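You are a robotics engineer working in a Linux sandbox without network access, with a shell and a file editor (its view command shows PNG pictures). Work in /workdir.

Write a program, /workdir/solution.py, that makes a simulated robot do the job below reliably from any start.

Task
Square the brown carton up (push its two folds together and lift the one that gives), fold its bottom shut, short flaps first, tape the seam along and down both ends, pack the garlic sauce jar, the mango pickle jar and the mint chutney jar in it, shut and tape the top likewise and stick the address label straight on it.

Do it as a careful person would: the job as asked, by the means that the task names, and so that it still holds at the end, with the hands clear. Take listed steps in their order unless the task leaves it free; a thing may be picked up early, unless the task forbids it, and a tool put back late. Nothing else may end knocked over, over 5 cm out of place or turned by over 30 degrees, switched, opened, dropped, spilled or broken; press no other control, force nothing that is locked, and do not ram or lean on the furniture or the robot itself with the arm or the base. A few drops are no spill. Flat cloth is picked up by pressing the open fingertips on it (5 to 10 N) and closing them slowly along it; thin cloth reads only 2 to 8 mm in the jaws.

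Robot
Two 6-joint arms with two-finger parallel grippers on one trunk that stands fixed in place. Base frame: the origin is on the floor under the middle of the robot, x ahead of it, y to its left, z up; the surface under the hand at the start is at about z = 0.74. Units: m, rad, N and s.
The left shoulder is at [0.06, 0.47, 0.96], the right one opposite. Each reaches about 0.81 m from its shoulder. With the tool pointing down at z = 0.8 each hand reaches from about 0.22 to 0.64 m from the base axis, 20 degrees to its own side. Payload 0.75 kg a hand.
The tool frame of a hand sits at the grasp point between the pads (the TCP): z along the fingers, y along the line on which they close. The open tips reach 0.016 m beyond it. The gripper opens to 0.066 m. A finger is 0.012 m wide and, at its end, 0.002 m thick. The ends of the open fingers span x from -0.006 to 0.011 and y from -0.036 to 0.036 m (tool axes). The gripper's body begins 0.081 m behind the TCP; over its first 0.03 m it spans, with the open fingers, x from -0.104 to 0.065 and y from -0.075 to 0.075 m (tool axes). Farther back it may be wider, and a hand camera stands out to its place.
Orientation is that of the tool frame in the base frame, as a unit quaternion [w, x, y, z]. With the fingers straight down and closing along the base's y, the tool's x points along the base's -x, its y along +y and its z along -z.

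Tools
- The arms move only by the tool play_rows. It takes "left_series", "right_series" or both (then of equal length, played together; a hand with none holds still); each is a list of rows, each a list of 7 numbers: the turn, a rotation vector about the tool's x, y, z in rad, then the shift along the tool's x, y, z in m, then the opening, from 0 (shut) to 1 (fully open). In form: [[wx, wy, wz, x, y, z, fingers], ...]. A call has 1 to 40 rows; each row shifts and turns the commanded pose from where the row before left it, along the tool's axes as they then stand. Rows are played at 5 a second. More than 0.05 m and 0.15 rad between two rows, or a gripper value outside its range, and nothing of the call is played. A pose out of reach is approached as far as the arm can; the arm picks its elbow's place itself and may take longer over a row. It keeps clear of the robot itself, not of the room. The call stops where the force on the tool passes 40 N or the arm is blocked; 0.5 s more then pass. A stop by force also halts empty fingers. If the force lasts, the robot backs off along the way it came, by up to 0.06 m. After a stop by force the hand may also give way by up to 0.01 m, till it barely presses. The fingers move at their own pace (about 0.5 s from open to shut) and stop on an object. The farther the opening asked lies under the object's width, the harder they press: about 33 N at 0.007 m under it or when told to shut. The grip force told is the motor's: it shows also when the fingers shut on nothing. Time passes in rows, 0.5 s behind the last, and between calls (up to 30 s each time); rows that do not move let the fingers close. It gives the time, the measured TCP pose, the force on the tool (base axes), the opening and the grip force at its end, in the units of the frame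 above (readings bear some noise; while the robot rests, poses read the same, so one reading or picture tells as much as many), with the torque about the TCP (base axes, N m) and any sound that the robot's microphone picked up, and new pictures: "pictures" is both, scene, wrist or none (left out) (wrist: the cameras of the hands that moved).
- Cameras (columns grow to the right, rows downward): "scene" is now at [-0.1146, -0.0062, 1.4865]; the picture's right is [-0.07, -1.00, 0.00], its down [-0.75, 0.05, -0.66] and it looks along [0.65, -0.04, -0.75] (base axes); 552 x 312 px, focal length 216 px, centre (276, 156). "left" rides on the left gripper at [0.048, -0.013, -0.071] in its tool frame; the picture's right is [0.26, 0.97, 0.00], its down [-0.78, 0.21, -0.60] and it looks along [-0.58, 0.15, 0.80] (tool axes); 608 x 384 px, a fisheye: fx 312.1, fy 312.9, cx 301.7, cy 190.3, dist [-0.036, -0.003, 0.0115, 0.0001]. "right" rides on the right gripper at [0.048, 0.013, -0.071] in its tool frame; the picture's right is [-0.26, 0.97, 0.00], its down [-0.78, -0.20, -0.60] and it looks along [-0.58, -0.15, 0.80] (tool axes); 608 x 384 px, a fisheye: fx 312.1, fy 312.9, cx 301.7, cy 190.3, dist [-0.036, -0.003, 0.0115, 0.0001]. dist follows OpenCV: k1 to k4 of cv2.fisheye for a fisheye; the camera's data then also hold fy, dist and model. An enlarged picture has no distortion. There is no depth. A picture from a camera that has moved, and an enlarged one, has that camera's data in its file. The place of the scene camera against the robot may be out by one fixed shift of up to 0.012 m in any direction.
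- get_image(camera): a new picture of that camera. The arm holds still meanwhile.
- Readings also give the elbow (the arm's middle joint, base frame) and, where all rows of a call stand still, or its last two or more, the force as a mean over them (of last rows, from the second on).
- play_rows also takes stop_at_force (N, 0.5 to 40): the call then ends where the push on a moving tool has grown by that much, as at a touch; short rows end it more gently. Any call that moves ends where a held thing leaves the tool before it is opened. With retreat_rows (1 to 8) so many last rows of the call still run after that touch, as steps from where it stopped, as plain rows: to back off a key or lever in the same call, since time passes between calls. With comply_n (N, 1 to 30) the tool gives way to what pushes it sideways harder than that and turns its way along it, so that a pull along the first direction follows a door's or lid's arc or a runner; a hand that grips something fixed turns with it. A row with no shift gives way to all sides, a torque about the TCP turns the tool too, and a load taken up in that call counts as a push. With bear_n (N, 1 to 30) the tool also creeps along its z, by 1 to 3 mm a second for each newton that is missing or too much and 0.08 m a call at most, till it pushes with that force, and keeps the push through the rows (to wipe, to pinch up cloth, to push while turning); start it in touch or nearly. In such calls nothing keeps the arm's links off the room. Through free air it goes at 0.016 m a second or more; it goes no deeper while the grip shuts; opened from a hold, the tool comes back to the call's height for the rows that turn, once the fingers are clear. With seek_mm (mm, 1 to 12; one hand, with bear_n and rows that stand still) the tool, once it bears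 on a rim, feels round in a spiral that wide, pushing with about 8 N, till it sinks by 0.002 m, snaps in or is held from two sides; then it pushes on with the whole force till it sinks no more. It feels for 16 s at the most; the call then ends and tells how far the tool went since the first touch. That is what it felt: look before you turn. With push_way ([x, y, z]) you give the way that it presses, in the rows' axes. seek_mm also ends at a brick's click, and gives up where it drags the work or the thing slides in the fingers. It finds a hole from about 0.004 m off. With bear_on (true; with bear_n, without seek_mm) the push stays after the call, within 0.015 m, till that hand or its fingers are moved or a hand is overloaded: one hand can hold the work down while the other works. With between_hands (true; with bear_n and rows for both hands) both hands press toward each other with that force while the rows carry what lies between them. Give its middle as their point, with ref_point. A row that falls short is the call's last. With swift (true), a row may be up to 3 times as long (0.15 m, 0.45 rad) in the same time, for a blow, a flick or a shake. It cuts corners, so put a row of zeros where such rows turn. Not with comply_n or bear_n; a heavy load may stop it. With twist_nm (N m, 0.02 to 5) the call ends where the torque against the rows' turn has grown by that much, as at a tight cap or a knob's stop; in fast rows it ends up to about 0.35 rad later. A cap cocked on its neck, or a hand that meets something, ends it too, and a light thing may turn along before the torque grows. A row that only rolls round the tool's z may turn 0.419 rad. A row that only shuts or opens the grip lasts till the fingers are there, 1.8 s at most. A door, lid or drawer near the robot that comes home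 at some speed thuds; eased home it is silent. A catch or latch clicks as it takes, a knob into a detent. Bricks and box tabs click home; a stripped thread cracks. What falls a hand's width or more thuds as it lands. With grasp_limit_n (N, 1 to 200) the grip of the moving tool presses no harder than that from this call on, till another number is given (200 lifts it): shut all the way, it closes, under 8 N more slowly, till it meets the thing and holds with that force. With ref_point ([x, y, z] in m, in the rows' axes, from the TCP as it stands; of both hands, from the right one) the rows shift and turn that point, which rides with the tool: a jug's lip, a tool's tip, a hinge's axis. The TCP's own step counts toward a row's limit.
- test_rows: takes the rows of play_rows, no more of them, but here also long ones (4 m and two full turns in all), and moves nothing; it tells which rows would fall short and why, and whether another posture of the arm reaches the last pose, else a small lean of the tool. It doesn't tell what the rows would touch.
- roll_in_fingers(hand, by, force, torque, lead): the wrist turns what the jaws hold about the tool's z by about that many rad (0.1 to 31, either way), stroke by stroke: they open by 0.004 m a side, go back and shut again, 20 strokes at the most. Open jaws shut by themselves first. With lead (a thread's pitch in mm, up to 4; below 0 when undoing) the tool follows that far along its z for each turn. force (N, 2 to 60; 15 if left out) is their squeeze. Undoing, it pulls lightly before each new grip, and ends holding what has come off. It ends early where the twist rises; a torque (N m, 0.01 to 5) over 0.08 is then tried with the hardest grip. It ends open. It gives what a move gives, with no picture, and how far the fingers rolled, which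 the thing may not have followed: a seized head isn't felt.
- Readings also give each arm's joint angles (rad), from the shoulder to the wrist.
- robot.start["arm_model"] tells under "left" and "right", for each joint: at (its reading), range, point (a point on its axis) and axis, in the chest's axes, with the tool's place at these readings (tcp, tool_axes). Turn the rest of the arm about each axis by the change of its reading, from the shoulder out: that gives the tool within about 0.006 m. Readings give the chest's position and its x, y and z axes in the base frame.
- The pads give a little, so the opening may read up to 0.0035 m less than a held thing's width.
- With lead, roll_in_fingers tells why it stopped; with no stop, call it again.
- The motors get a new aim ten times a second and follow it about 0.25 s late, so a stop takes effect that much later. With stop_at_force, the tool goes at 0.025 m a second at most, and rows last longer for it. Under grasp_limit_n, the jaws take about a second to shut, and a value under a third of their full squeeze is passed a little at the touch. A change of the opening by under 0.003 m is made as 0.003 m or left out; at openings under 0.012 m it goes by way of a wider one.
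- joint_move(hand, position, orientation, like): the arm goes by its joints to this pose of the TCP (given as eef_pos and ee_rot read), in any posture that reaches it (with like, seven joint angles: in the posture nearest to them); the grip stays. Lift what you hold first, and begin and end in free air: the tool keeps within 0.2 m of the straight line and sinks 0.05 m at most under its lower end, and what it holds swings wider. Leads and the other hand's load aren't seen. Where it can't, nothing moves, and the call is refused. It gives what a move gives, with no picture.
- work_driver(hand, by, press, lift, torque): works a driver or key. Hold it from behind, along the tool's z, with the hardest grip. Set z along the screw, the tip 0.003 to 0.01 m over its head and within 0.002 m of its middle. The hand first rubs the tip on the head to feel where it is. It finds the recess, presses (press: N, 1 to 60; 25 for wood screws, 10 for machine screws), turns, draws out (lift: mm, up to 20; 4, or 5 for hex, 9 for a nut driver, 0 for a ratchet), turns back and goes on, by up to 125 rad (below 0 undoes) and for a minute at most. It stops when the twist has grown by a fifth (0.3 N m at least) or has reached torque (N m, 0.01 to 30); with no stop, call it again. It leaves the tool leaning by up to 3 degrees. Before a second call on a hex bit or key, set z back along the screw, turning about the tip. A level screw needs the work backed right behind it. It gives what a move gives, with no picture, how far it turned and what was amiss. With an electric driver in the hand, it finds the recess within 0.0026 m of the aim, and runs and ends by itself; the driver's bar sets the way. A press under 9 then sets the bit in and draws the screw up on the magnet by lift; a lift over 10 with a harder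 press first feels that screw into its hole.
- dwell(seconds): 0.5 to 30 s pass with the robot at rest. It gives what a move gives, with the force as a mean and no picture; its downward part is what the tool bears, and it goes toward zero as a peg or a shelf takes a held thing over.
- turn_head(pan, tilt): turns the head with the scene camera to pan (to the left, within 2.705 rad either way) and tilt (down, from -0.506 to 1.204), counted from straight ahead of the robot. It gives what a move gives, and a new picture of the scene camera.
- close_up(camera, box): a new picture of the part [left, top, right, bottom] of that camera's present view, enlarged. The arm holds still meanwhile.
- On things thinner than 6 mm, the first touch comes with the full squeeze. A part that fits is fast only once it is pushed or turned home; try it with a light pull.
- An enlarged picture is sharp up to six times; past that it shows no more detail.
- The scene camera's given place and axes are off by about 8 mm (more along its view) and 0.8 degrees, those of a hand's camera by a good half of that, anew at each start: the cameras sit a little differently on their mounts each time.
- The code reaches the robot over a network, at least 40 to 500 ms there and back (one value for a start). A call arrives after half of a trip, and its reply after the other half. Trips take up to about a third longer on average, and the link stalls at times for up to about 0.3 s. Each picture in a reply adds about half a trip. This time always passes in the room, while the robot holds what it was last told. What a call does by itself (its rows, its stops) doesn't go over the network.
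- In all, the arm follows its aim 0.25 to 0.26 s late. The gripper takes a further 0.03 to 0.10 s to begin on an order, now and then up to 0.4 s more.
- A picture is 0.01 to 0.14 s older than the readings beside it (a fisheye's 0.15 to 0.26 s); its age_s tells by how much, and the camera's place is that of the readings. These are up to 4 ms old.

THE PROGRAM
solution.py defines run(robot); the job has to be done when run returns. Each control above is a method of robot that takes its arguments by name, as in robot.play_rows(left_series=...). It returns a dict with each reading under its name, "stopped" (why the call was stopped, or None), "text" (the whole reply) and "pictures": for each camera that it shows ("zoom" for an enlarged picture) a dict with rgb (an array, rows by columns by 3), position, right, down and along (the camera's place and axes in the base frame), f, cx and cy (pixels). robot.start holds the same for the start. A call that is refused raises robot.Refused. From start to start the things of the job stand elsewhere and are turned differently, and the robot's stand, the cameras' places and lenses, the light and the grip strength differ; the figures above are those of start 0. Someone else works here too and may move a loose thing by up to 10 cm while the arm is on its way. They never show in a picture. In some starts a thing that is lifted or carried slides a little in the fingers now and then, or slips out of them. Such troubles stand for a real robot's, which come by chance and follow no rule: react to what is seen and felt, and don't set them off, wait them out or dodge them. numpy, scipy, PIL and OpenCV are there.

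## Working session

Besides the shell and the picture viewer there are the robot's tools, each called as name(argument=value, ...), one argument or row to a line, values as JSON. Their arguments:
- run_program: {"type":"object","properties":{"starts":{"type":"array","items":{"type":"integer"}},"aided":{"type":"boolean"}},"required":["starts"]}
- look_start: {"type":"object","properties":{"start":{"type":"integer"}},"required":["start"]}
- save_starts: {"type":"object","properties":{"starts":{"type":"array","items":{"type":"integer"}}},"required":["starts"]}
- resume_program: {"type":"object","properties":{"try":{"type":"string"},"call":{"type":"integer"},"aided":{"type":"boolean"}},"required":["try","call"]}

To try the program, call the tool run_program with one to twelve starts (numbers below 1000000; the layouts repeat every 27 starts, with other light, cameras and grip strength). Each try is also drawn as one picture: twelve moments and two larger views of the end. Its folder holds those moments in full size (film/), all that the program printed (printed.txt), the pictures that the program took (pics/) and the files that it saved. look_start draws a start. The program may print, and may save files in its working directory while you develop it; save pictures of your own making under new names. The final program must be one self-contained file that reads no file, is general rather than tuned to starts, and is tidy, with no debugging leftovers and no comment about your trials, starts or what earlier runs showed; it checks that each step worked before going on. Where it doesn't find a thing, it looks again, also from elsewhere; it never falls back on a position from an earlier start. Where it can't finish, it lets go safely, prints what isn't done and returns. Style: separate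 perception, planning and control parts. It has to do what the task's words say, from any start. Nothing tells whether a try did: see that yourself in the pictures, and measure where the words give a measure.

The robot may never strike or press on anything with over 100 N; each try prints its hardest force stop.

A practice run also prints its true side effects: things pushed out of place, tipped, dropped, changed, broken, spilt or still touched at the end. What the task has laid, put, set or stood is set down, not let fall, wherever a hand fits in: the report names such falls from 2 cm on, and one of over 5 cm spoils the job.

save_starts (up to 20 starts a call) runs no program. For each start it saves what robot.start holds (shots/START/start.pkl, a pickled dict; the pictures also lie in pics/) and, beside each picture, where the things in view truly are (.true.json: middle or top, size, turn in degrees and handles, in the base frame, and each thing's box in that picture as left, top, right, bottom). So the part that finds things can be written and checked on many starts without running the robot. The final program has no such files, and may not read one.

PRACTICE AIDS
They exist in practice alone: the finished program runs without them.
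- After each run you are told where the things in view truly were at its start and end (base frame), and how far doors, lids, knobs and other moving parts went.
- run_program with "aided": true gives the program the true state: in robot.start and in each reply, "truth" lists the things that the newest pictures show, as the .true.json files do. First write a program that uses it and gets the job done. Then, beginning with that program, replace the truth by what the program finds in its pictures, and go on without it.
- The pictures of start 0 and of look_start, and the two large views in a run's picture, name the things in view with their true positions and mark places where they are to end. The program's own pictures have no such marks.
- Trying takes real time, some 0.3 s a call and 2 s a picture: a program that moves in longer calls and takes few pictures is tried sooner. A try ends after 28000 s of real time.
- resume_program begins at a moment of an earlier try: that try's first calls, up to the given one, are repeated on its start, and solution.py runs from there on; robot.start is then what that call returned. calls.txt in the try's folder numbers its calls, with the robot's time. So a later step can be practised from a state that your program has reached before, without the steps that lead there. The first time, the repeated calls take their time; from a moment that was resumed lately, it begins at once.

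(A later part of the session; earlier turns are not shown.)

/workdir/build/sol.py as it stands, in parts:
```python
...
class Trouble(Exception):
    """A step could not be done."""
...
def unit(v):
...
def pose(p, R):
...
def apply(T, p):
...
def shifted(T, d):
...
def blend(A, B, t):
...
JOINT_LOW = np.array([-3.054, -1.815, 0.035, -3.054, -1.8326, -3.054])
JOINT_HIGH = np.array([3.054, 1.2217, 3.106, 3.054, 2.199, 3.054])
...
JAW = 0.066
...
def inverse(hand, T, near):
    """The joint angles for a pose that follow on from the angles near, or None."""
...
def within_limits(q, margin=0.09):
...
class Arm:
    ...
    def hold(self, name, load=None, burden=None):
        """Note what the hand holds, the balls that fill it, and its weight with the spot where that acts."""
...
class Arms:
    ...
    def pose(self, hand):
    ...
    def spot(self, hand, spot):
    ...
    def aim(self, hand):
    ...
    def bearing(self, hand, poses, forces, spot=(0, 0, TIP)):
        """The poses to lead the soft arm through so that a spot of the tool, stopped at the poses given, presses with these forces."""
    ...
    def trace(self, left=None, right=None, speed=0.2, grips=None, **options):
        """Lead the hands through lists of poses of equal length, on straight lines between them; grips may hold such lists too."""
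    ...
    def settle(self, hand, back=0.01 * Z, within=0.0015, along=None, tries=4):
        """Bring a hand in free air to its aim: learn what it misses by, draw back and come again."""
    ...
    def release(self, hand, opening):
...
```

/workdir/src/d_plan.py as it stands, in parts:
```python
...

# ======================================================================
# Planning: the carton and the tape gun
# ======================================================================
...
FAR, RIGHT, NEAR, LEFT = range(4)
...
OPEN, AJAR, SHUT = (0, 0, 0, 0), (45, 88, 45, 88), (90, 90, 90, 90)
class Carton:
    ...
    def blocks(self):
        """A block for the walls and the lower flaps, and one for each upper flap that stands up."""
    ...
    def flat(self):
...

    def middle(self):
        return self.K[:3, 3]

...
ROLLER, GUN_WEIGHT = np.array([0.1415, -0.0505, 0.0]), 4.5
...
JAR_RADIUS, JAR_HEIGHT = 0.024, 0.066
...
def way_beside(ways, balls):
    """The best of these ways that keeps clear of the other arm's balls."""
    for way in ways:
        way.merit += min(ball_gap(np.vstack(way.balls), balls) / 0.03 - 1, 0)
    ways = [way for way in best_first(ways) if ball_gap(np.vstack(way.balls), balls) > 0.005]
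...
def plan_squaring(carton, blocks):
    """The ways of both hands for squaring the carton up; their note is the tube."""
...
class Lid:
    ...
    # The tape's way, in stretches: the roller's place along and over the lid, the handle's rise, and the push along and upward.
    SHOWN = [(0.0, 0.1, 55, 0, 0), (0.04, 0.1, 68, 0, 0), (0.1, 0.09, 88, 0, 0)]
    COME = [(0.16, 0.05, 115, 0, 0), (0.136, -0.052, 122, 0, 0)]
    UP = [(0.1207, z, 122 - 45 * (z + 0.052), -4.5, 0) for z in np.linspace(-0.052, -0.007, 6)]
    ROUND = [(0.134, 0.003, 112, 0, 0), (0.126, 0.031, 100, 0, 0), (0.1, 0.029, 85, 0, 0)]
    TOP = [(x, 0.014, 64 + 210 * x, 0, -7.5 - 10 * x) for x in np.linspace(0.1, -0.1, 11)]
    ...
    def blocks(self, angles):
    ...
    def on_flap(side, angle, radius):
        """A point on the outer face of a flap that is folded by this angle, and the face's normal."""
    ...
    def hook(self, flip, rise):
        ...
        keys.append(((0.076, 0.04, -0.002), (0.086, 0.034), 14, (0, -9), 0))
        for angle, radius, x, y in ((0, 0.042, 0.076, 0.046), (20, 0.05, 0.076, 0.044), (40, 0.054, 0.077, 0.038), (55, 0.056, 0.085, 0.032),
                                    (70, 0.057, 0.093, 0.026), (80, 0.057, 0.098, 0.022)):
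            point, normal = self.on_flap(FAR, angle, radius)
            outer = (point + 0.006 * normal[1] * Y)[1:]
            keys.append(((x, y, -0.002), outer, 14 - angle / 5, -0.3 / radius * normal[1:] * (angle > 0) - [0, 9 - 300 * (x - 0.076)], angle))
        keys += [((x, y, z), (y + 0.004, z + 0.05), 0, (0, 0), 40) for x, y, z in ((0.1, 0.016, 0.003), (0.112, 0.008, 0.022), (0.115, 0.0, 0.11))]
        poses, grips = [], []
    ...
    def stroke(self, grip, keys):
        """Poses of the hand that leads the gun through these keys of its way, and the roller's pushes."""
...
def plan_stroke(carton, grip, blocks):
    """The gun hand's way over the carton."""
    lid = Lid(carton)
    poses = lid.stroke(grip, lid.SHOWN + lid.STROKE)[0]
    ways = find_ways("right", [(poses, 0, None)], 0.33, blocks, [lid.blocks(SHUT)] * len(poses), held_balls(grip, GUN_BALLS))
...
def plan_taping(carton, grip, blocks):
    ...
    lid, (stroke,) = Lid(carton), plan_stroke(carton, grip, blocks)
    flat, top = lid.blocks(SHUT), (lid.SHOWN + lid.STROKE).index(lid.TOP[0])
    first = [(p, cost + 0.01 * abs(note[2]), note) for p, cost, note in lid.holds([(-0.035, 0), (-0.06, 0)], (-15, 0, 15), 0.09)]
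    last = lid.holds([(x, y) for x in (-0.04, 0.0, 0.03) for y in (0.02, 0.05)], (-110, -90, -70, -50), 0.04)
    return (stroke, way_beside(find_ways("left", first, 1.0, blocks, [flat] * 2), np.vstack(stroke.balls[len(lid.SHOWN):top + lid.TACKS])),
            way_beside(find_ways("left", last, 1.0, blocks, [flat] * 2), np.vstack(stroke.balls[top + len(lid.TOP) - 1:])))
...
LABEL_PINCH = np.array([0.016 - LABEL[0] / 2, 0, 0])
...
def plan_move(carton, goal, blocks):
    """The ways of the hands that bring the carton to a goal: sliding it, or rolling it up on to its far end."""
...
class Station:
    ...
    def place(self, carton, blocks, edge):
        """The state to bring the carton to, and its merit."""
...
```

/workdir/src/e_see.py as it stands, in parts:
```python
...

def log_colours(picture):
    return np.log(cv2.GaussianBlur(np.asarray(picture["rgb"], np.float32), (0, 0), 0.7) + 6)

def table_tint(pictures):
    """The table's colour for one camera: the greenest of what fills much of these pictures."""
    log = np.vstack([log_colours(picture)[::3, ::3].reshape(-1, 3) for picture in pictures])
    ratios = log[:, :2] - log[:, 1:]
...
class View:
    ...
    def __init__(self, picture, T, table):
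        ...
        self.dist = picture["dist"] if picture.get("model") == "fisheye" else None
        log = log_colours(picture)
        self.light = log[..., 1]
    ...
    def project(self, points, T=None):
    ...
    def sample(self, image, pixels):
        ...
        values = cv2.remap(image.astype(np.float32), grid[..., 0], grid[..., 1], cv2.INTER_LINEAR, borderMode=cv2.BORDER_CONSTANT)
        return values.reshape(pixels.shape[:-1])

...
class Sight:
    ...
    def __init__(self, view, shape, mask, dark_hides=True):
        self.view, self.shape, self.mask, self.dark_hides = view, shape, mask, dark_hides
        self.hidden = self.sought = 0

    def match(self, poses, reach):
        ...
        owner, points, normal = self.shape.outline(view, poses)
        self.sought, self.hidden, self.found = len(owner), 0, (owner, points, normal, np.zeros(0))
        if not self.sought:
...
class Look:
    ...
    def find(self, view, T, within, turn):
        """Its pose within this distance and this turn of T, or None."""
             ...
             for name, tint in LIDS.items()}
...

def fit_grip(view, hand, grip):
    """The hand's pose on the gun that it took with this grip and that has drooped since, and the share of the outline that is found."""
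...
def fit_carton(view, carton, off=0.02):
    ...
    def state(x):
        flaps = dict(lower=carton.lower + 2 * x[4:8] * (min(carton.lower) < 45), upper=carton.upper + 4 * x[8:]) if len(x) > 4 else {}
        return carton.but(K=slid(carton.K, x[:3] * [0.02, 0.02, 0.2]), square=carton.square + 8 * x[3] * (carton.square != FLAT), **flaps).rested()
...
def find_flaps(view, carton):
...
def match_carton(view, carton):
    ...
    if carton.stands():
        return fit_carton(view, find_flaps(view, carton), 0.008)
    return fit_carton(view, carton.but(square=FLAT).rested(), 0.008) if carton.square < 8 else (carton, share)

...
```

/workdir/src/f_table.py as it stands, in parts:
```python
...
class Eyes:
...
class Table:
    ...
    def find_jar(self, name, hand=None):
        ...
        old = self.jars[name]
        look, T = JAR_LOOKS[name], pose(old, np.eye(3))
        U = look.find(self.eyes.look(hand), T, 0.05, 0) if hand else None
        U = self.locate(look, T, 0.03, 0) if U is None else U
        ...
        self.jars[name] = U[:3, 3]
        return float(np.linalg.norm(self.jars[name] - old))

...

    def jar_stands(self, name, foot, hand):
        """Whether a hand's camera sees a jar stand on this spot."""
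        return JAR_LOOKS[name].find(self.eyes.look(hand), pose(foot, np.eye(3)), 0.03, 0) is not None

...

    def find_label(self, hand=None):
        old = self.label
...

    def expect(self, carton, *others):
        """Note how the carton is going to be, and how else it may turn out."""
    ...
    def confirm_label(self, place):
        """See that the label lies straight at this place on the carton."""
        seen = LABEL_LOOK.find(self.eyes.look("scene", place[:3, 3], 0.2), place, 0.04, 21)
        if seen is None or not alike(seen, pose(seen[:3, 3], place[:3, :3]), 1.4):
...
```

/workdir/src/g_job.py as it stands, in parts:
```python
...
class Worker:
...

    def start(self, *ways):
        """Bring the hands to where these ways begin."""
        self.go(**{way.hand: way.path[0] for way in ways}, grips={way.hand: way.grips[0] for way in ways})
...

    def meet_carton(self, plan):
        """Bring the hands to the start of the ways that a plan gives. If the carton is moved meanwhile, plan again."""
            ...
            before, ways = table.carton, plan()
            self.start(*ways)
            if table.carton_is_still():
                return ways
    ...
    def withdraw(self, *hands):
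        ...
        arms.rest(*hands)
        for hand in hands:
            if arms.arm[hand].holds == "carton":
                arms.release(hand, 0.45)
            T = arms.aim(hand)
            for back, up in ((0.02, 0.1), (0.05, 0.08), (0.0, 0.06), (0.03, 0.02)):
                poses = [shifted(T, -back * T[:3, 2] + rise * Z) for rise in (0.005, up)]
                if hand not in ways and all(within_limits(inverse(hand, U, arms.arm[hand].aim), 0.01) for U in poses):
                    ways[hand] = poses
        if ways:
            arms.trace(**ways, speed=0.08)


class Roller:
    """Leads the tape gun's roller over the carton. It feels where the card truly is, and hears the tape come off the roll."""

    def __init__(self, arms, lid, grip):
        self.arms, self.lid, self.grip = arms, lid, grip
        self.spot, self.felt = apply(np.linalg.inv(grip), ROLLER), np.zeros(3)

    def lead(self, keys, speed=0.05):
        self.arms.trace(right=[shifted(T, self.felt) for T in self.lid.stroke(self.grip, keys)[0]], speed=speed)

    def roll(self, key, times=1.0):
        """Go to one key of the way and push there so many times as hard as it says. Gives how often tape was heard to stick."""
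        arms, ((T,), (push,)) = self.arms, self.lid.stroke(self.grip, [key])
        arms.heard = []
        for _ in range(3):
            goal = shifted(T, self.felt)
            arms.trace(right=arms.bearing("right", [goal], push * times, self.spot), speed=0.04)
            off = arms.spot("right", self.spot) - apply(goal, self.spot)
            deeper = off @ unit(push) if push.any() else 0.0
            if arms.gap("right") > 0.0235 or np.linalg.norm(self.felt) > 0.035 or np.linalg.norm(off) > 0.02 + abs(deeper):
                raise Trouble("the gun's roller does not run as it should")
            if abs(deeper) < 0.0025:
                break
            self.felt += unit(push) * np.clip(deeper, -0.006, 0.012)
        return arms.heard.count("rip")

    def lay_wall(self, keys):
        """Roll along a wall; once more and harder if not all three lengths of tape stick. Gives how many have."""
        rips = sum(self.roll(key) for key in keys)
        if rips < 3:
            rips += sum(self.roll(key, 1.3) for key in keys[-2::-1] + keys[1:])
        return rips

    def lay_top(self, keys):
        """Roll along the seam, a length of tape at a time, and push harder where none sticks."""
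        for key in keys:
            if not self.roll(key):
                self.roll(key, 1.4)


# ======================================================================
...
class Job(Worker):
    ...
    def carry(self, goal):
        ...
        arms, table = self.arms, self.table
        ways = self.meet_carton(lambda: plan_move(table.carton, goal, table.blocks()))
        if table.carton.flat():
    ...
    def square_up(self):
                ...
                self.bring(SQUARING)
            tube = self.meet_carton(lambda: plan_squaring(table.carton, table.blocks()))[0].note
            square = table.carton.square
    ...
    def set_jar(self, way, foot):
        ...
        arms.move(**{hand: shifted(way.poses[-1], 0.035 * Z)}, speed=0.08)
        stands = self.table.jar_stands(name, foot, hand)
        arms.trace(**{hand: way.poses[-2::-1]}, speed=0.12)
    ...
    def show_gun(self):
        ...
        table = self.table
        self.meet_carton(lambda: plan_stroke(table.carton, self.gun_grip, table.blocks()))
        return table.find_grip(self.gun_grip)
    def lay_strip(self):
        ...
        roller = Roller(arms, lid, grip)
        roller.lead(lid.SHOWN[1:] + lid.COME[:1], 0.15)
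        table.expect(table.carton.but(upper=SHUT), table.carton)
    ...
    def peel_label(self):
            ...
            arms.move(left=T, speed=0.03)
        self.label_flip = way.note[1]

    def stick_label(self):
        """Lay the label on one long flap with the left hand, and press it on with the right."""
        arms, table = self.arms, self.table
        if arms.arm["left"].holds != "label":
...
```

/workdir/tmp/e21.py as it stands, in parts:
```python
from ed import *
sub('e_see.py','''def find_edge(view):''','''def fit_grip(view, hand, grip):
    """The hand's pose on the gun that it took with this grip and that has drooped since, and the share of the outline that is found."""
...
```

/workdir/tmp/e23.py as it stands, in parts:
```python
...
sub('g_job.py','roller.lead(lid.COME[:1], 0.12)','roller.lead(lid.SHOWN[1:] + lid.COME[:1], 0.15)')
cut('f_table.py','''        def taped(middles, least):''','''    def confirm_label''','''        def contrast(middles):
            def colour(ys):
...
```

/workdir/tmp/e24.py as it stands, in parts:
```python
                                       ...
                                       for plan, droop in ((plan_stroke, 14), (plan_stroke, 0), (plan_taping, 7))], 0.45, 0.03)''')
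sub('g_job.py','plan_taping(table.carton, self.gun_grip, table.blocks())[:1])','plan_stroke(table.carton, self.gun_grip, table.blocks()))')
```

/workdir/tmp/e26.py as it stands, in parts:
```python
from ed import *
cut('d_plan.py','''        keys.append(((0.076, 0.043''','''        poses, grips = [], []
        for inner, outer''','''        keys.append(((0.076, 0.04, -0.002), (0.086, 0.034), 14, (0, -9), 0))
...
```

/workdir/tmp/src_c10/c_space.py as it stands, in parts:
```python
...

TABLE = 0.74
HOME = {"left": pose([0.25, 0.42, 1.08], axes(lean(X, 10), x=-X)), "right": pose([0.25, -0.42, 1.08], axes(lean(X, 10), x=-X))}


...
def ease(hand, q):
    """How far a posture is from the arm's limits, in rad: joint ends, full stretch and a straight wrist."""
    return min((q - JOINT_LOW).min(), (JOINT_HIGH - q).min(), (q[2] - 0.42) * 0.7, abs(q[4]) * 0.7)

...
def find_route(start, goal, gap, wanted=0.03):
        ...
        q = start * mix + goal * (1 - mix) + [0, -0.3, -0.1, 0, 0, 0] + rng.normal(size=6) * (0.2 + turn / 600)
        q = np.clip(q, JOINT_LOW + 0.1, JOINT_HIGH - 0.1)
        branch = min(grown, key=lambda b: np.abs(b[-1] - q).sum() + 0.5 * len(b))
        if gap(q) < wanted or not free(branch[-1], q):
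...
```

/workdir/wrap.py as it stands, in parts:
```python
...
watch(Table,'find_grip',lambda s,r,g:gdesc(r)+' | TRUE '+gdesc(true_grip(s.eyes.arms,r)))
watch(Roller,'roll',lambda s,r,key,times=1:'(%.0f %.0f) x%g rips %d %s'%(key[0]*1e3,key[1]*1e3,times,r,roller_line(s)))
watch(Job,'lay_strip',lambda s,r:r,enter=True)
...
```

View /workdir/tmp/m.png

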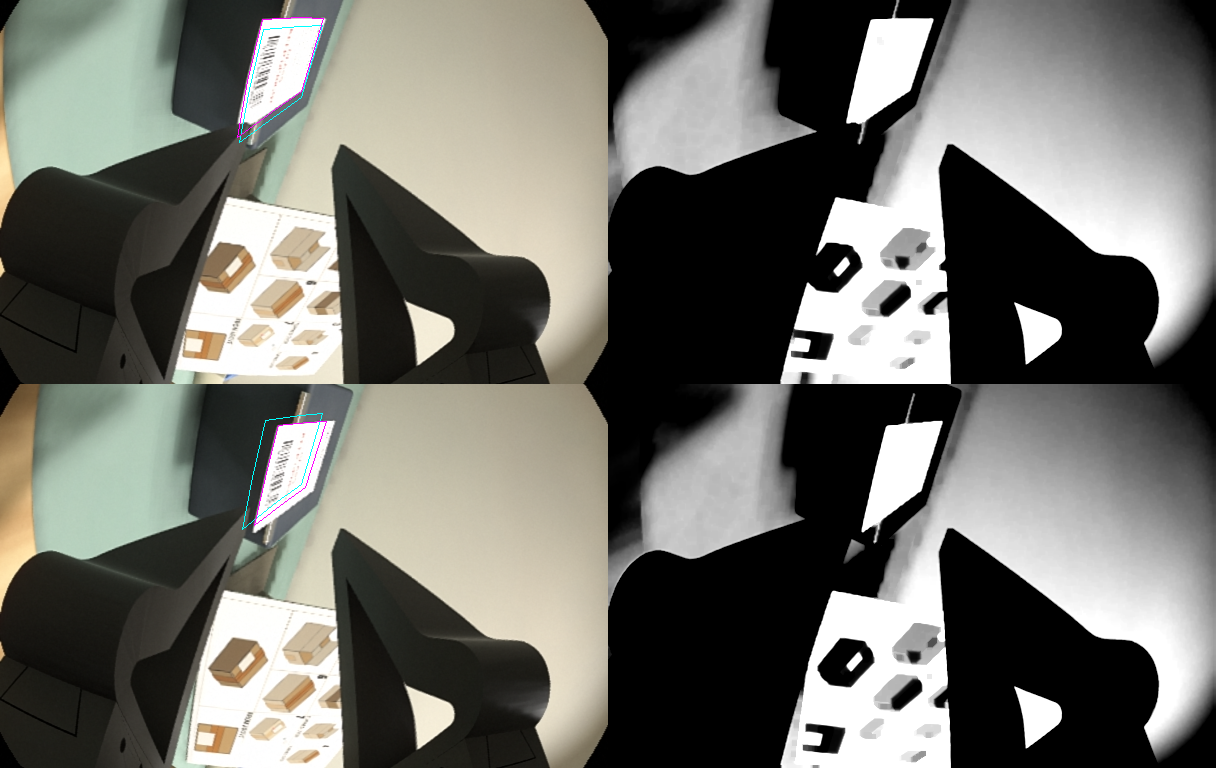

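```bash
cd /workdir
cd tmp; cat > e30.py <<'E'
from ed import *
# routes keep off full stretch
sub('c_space.py','''        q = np.clip(q, JOINT_LOW + 0.1, JOINT_HIGH - 0.1)
''','''        q = np.clip(q, np.maximum(JOINT_LOW + 0.1, [-9, -9, STRETCHED + 0.25, -9, -9, -9]), JOINT_HIGH - 0.1)
''')
sub('c_space.py','(q[2] - 0.42) * 0.7','(q[2] - STRETCHED) * 0.7')
sub('c_space.py','''TABLE = 0.74
''','''TABLE = 0.74
STRETCHED = 0.55  # The elbow's angle below which the joints' friction reads like a hard push.
''')
# hook
cut('d_plan.py','''        for angle, radius, x, y in ((0, 0.042''','''            point, normal = self.on_flap(FAR, angle, radius)
            outer''','''        for angle, radius, x, y in ((0, 0.042, 0.076, 0.046), (20, 0.05, 0.076, 0.044), (40, 0.054, 0.077, 0.038), (55, 0.056, 0.085, 0.032), (70, 0.057, 0.093, 0.025)):
''')
sub('d_plan.py','((0.1, 0.016, 0.003), (0.112, 0.008, 0.022), (0.115, 0.0, 0.11))','((0.096, 0.016, 0.001), (0.11, 0.006, 0.022), (0.115, 0.0, 0.11))')
# taping
sub('d_plan.py','''    SHOWN = [(0.0, 0.1, 55, 0, 0), (0.04, 0.1, 68, 0, 0), (0.1, 0.09, 88, 0, 0)]
''','')
sub('d_plan.py','np.linspace(-0.052, -0.007, 6)]','np.linspace(-0.052, 0.002, 7)]')
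sub('d_plan.py','ROUND = [(0.134, 0.003, 112, 0, 0)','ROUND = [(0.134, 0.008, 112, 0, 0)')
sub('d_plan.py','lid.stroke(grip, lid.SHOWN + lid.STROKE)[0]','lid.stroke(grip, lid.STROKE)[0]')
sub('d_plan.py','(lid.SHOWN + lid.STROKE).index(lid.TOP[0])','lid.STROKE.index(lid.TOP[0])')
sub('d_plan.py','stroke.balls[len(lid.SHOWN):top + lid.TACKS]','stroke.balls[:top + lid.TACKS]')
sub('g_job.py','roller.lead(lid.SHOWN[1:] + lid.COME[:1], 0.15)','roller.lead(lid.COME[:1], 0.15)')
cut('g_job.py','''class Roller:''','''# ======================================================================
# Control: the job''','''class Roller:
    """Leads the tape gun's roller over the carton. It feels where the card truly is, and hears the tape come off the roll."""

    def __init__(self, arms, lid, grip):
        self.arms, self.lid, self.grip = arms, lid, grip
        self.spot, self.felt, self.gap = apply(np.linalg.inv(grip), ROLLER), np.zeros(3), arms.gap("right")

    def lead(self, keys, speed=0.05):
        self.arms.trace(right=[shifted(T, self.felt) for T in self.lid.stroke(self.grip, keys)[0]], speed=speed)

    def roll(self, key, times=1.0, feel=True):
        """Go to one key of the way and push there so many times as hard as it says. Gives how often tape was heard to stick.

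        The gun prises the jaws apart when it is pushed as hard as they can hold."""
        arms, ((T,), (push,)) = self.arms, self.lid.stroke(self.grip, [key])
        arms.heard = []
        for _ in range(3):
            goal = shifted(T, self.felt)
            arms.trace(right=arms.bearing("right", [goal], push * times, self.spot), speed=0.04)
            off, prised = arms.spot("right", self.spot) - apply(goal, self.spot), arms.gap("right") - self.gap
            deeper = off @ unit(push) if push.any() else 0.0
            if prised > 0.002 or np.linalg.norm(self.felt) > 0.035 or np.linalg.norm(off) > 0.02 + abs(deeper):
                raise Trouble("the gun's roller does not run as it should")
            if not feel or -0.0025 < deeper < (0.0025 if prised < 0.00025 else 1.0):
                break
            self.felt = self.felt + unit(push) * np.clip(deeper, -0.006, 0.012)
        return arms.heard.count("rip")

    def lay_wall(self, keys):
        """Roll along a wall; once more and harder if not all three lengths of tape stick. Gives how many have."""
        rips, felt = self.roll(keys[0]), self.felt
        rips += sum(self.roll(key) for key in keys[1:])
        if rips < 3:
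            rips += sum(self.roll(key, 1.3) for key in keys[-2::-1] + keys[1:])
        self.felt = felt
        return rips

    def lay_top(self, keys):
        """Roll along the seam, a length of tape at a time, and push harder where none sticks."""
        for key in keys:
            if not self.roll(key, feel=key != self.lid.TOP[-1]):
                self.roll(key, 1.4, feel=key != self.lid.TOP[-1])


''')
# taped flaps stay as they are
sub('d_plan.py','''    def middle(self):
''','''    def taped(self):
        return tuple(self.upper) == SHUT

    def middle(self):
''')
sub('e_see.py','upper=carton.upper + 4 * x[8:])','upper=carton.upper + 4 * x[8:] * (not carton.taped()))')
sub('e_see.py','''        return fit_carton(view, find_flaps(view, carton), 0.008)
''','''        return fit_carton(view, carton if carton.taped() else find_flaps(view, carton), 0.008)
''')
# lids by their edge
sub('e_see.py','''def fit_grip(view, hand, grip):''','''def find_lid(view, foot, within=0.02):
    """The foot of a jar that stands within this distance of a spot, or None. From close by a lid glares, so this goes by its edge."""
    t = np.linspace(0, 2 * np.pi, 40, endpoint=False)
    rim, log = np.column_stack([np.cos(t), np.sin(t), 0 * t]), log_colours(view.rgb)
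    for reach, step in ((within, 0.0015), (0.0015, 0.0003)):
        grid = np.arange(-reach, reach + step / 2, step)
        feet = foot + np.array([[x, y, 0] for x in grid for y in grid])
        inner, outer = (view.sample(log, view.project(feet[:, None] + JAR_HEIGHT * Z + radius * rim)) for radius in (0.0183, 0.0207))
        across, along = (np.linalg.norm(inner - other, axis=2) for other in (outer, np.roll(inner, 1, axis=1)))
        score = (np.tanh(across / 0.3) - np.tanh(along / 0.6)).mean(axis=1)
        foot = feet[score.argmax()]
    return foot if score.max() > 0.55 else None


def fit_grip(view, hand, grip):''')
sub('e_see.py','''def log_colours(picture):
    return np.log(cv2.GaussianBlur(np.asarray(picture["rgb"], np.float32)''','''def log_colours(rgb):
    return np.log(cv2.GaussianBlur(np.asarray(rgb, np.float32)''')
sub('e_see.py','log_colours(picture)[::3','log_colours(picture["rgb"])[::3')
sub('e_see.py','log = log_colours(picture)','log = log_colours(self.rgb)')
sub('e_see.py','return values.reshape(pixels.shape[:-1])','return values.reshape(pixels.shape[:-1] + image.shape[2:])')
sub('e_see.py','''        self.hidden = self.sought = 0
''','''        self.sought = 0
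''')
sub('e_see.py','self.sought, self.hidden, self.found = len(owner), 0, (','self.sought, self.found = len(owner), (')
cut('f_table.py','''        look, T = JAR_LOOKS[name], pose(old, np.eye(3))
''','''        return float(np.linalg.norm(self.jars[name] - old))''','''        foot = find_lid(self.eyes.look(hand), old) if hand else None
        if foot is None:
            foot = self.locate(JAR_LOOKS[name], pose(old, np.eye(3)), 0.03, 0)[:3, 3]
            if self.ground(foot)[2] != old[2]:
                foot = self.locate(JAR_LOOKS[name], pose(self.ground(foot), np.eye(3)), 0.03, 0)[:3, 3]
        self.jars[name] = foot
''')
sub('f_table.py','''    def jar_stands(self, name, foot, hand):''','''    def jar_stands(self, foot, hand):''')
sub('f_table.py','JAR_LOOKS[name].find(self.eyes.look(hand), pose(foot, np.eye(3)), 0.03, 0) is not None','find_lid(self.eyes.look(hand), foot) is not None')
sub('g_job.py','self.table.jar_stands(name, foot, hand)','self.table.jar_stands(foot, hand)')
# label
cut('f_table.py','''    def find_label(self''','''    def expect''','''    def label_at(self, place, within=0.03, turn=7):
        """The label's pose if the scene camera sees it near this place, or None."""
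        return LABEL_LOOK.find(self.eyes.look("scene", place[:3, 3], 0.2), place, within, turn)

    def find_label(self, hand):
        """Find the label again. The hand's camera sees it edge on, and can only tell that it is still there."""
        old, seen = self.label, self.label_at(self.label)
        if seen is not None or LABEL_LOOK.find(self.eyes.look(hand), old, 0.04, 7) is None:
            self.label = self.locate(LABEL_LOOK, old, 0.03, 35) if seen is None else seen
        return float(np.linalg.norm(apply(self.label, LABEL_PINCH) - apply(old, LABEL_PINCH)))

''')
sub('f_table.py','seen = LABEL_LOOK.find(self.eyes.look("scene", place[:3, 3], 0.2), place, 0.04, 21)','seen = self.label_at(place, 0.04, 21)')
sub('g_job.py','''        self.label_flip = way.note[1]
''','''        self.label_flip = way.note[1]
        if table.label_at(table.label, 0.01, 0) is not None:
            arms.release("left", way.grips[0])
            raise Trouble("the label has not come off")
''')
# withdrawing
cut('g_job.py','''        for hand in hands:
            if arms.arm[hand].holds == "carton":''','''

class Roller''','''        for hand in hands:
            if arms.arm[hand].holds in (None, "carton"):
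                arms.release(hand, min(arms.gap(hand) / JAW + 0.3, 1.0))
            T, q = arms.aim(hand), arms.arm[hand].aim
            for back, up in ((0.02, 0.1), (0.05, 0.08), (0.0, 0.06), (0.03, 0.02)):
                poses = [shifted(T, -back * T[:3, 2] + rise * Z) for rise in (0.005, up)]
                if hand not in ways and all(within_limits(inverse(hand, U, q), 0.01) for U in poses + [blend(T, poses[0], 0.3)]):
                    ways[hand] = poses
        if ways:
            arms.trace(**ways, speed=0.08)
''')
# no settling where the hands go by touch
sub('g_job.py','''    def start(self, *ways):
        """Bring the hands to where these ways begin."""''','''    def start(self, *ways, exact=True):
        """Bring the hands to where these ways begin."""''')
sub('g_job.py','''        for way in ways:
            self.arms.settle(way.hand, within=0.002, tries=3)''','''        for way in ways if exact else ():
            self.arms.settle(way.hand, within=0.002, tries=3)''')
sub('g_job.py','def meet_carton(self, plan):','def meet_carton(self, plan, exact=True):')
sub('g_job.py','''            self.start(*ways)
            if table.carton_is_still():''','''            self.start(*ways, exact=exact)
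            if table.carton_is_still():''')
sub('g_job.py','''                self.start(*ways)
                return ways''','''                self.start(*ways, exact=exact)
                return ways''')
sub('g_job.py','plan_move(table.carton, goal, table.blocks()))','plan_move(table.carton, goal, table.blocks()), exact=not table.carton.flat())')
sub('g_job.py','plan_squaring(table.carton, table.blocks()))[0].note','plan_squaring(table.carton, table.blocks()), exact=False)[0].note')
sub('g_job.py','plan_stroke(table.carton, self.gun_grip, table.blocks()))','plan_stroke(table.carton, self.gun_grip, table.blocks()), exact=False)')
E
python3 e30.py; cd ..; sed -i 's/lambda s,r,name,foot,hand:.%s %s %s %s.%(r,name,mm(foot),thing(name)))/lambda s,r,foot,hand:"%s %s %s"%(r,mm(foot),min((thing(n) for n in LIDS if thing(n)),key=lambda t:np.abs(np.array(re.findall(r"-?\\d+",t)[:2],float)-foot[:2]*1e3).sum(),default="")))/; s/lambda s,r,key,times=1:/lambda s,r,key,times=1,feel=1:/' wrap.py; grep -n "jar_stands\|'roll'" wrap.py | cut -c1-220; python3 build.py; cat dry.py | head -70
```

```text
115:watch(Roller,'roll',lambda s,r,key,times=1,feel=1:'(%.0f %.0f) x%g rips %d %s'%(key[0]*1e3,key[1]*1e3,times,r,roller_line(s)))
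118:watch(Table,'jar_stands',lambda s,r,foot,hand:"%s %s %s"%(r,mm(foot),min((thing(n) for n in LIDS if thing(n)),key=lambda t:np.abs(np.array(re.findall(r"-?\d+",t)[:2],float)-foot[:2]*1e3).sum(),default="")))
2682 lines
"""Kinematic dry run with believed perception: python3 dry.py LAYOUT.."""
import sys,os,json,pickle,time
import wrap
from wrap import *
class Fake:
    class Refused(Exception):pass
    def __init__(s,n):
        s.start=pickle.load(open(f'/workdir/shots/{n}/start.pkl','rb'));s.t=0
        s.th={t['name']:t for c in('left','right','scene') for t in json.load(open(f'/workdir/shots/{n}/pics/000_{c}.true.json'))['things']}
        for k in range(102,113):
            if k%27==n and os.path.exists(f'/workdir/runs/081_start{k}/cal.pkl'):s.th={**pickle.load(open(f'/workdir/runs/081_start{k}/cal.pkl','rb'))['truth'],**s.th}
        if 'red tape gun' not in s.th:print('no gun');s.th['red tape gun']=dict(centre=[0.477,-0.486,0],yaw=10)
        s.q={h:np.array(s.start[h+'_joint angles'])[[0,1,3,4,5,6]] for h in HANDS};s.g={h:1 for h in HANDS}
        s.T={h:forward(h,s.q[h]) for h in HANDS};s.m=dict(s.q)
    def reply(s,**k):
        r=dict(time_s=round(s.t,1),stopped=None,text='heard: rip',pictures={})
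        for h in HANDS:
            T=forward(h,s.m[h]);x,y,z,w=Rotation.from_matrix(T[:3,:3]).as_quat()
            r.update({h+'_eef_pos':list(T[:3,3]),h+'_ee_rot':[w,x,y,z],h+'_finger_gap':max(s.g[h]*JAW,G.width.get(h,0)),h+'_joint angles':list(np.insert(s.m[h],2,0))})
        r.update(k);return r
    def play_rows(s,left_series=None,right_series=None,**k):
        for h,rows in zip(HANDS,(left_series,right_series)):
            for r in rows or []:
                assert len(rows)<=40 and np.linalg.norm(r[:3])<=0.15 and np.linalg.norm(r[3:6])<=0.05 and 0<=r[6]<=1,r
                s.T[h]=s.T[h]@pose(r[3:6],rot_exp(r[:3]));q=inverse(h,s.T[h],s.q[h])
                if not within_limits(q,0):log('LIMIT',h,q);continue
                if np.abs(q-s.q[h]).max()>0.7:log('JUMP',h,s.q[h],q)
                s.q[h]=q;s.g[h]=r[6];sag,band=joint_lag(h,q);s.m[h]=np.clip(s.m[h],q+sag-band,q+sag+band)
                if r[6]>0.1:G.width[h]=0
        s.t+=0.2*len(left_series or right_series)+0.9
        return s.reply()
    def joint_move(s,hand,position,orientation,like=None):
        w,x,y,z=orientation;s.T[hand]=pose(position,Rotation.from_quat([x,y,z,w]).as_matrix());s.q[hand]=inverse(hand,s.T[hand],np.array(like)[[0,1,3,4,5,6]]);s.t+=0.9;return s.reply()
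    def dwell(s,seconds):s.t+=seconds;return s.reply()
G.width={};G.save=False
def look_round(s):
    s.home();th=G.robot.r.th;t=s.table;P=lambda n,z,dy=0:pose([*th[n]['centre'][:2],z],rot(Z,th[n]['yaw']+dy))
    t.edge=pickle.load(open('/workdir/tmp/edges.pkl','rb'))[G.n][0] if os.path.exists('/workdir/tmp/edges.pkl') else 0.25
    t.gun=s.gun_place=P('red tape gun',GUN_HEIGHT);t.label=P('address label',TABLE+LABEL_HEIGHT,90);t.board=P('preserves board',TABLE)
    t.leaflet=P('carton leaflet',TABLE,90);t.leaflet=t.leaflet@pose([-0.088,0,0],np.eye(3))
    t.jars={n:np.array(th[n]['centre'])-0.033*Z for n in LIDS}
    K=true_carton(list(th.values()))[0];t.carton=lying_flat(K[:3,3],yaw_of(K[:3,0]));log(desc(t.carton),t.edge,short(t.leaflet),yaw_of(t.leaflet[:3,0]),yaw_of(t.label[:3,0]))
    s.eyes.look=lambda *a:None
    class Cal:mount=lambda s,h:None
    s.eyes.calibration=Cal()
Job.look_round=look_round
Table.find_grip=lambda s,g:drooped(g,8)
Table.find_tape=lambda s:(np.ones(11,bool),np.ones(3,bool))
def roll(s,key,times=1):
    (T,),(push,)=s.lid.stroke(s.grip,[key]);s.arms.trace(right=s.arms.bearing('right',[T],push*times,s.spot),speed=0.04);return 1
Roller.roll=roll
def find_carton(s,*a):s.perhaps=();log('carton',desc(s.carton))
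Table.find_carton=find_carton;Table.carton_is_still=lambda s:True
Table.find_jar=Table.find_gun=Table.find_label=lambda *a:0.0
Table.jar_stands=lambda *a:True;Table.confirm_label=lambda *a:None
_g=Arms.grasp
def grasp(s,hand,name,least,most,*a,**k):G.width[hand]=(least+most)/2;return _g(s,hand,name,least,most,*a,**k)
Arms.grasp=grasp
Job.lift_fold=lambda s,tube:(20,0.048)
if __name__=='__main__':
    for n in map(int,sys.argv[1:]):
        os.makedirs(f'/workdir/tmp/dry{n}',exist_ok=True);os.chdir(f'/workdir/tmp/dry{n}');G.out=open('log.txt','w');G.n=n;G.step=0;G.order=-1;G.depth=0;print('layout',n);run(Fake(n),{'until':99})
```

```bash
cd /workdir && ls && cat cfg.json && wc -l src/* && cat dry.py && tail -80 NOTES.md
```

```text
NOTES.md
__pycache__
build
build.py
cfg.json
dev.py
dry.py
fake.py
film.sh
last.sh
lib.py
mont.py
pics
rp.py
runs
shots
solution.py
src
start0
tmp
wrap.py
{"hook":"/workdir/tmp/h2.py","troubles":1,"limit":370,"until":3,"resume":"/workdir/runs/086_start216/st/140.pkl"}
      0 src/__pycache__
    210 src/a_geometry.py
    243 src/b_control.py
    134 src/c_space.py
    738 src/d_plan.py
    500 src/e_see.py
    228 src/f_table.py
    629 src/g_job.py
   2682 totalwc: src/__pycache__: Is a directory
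```

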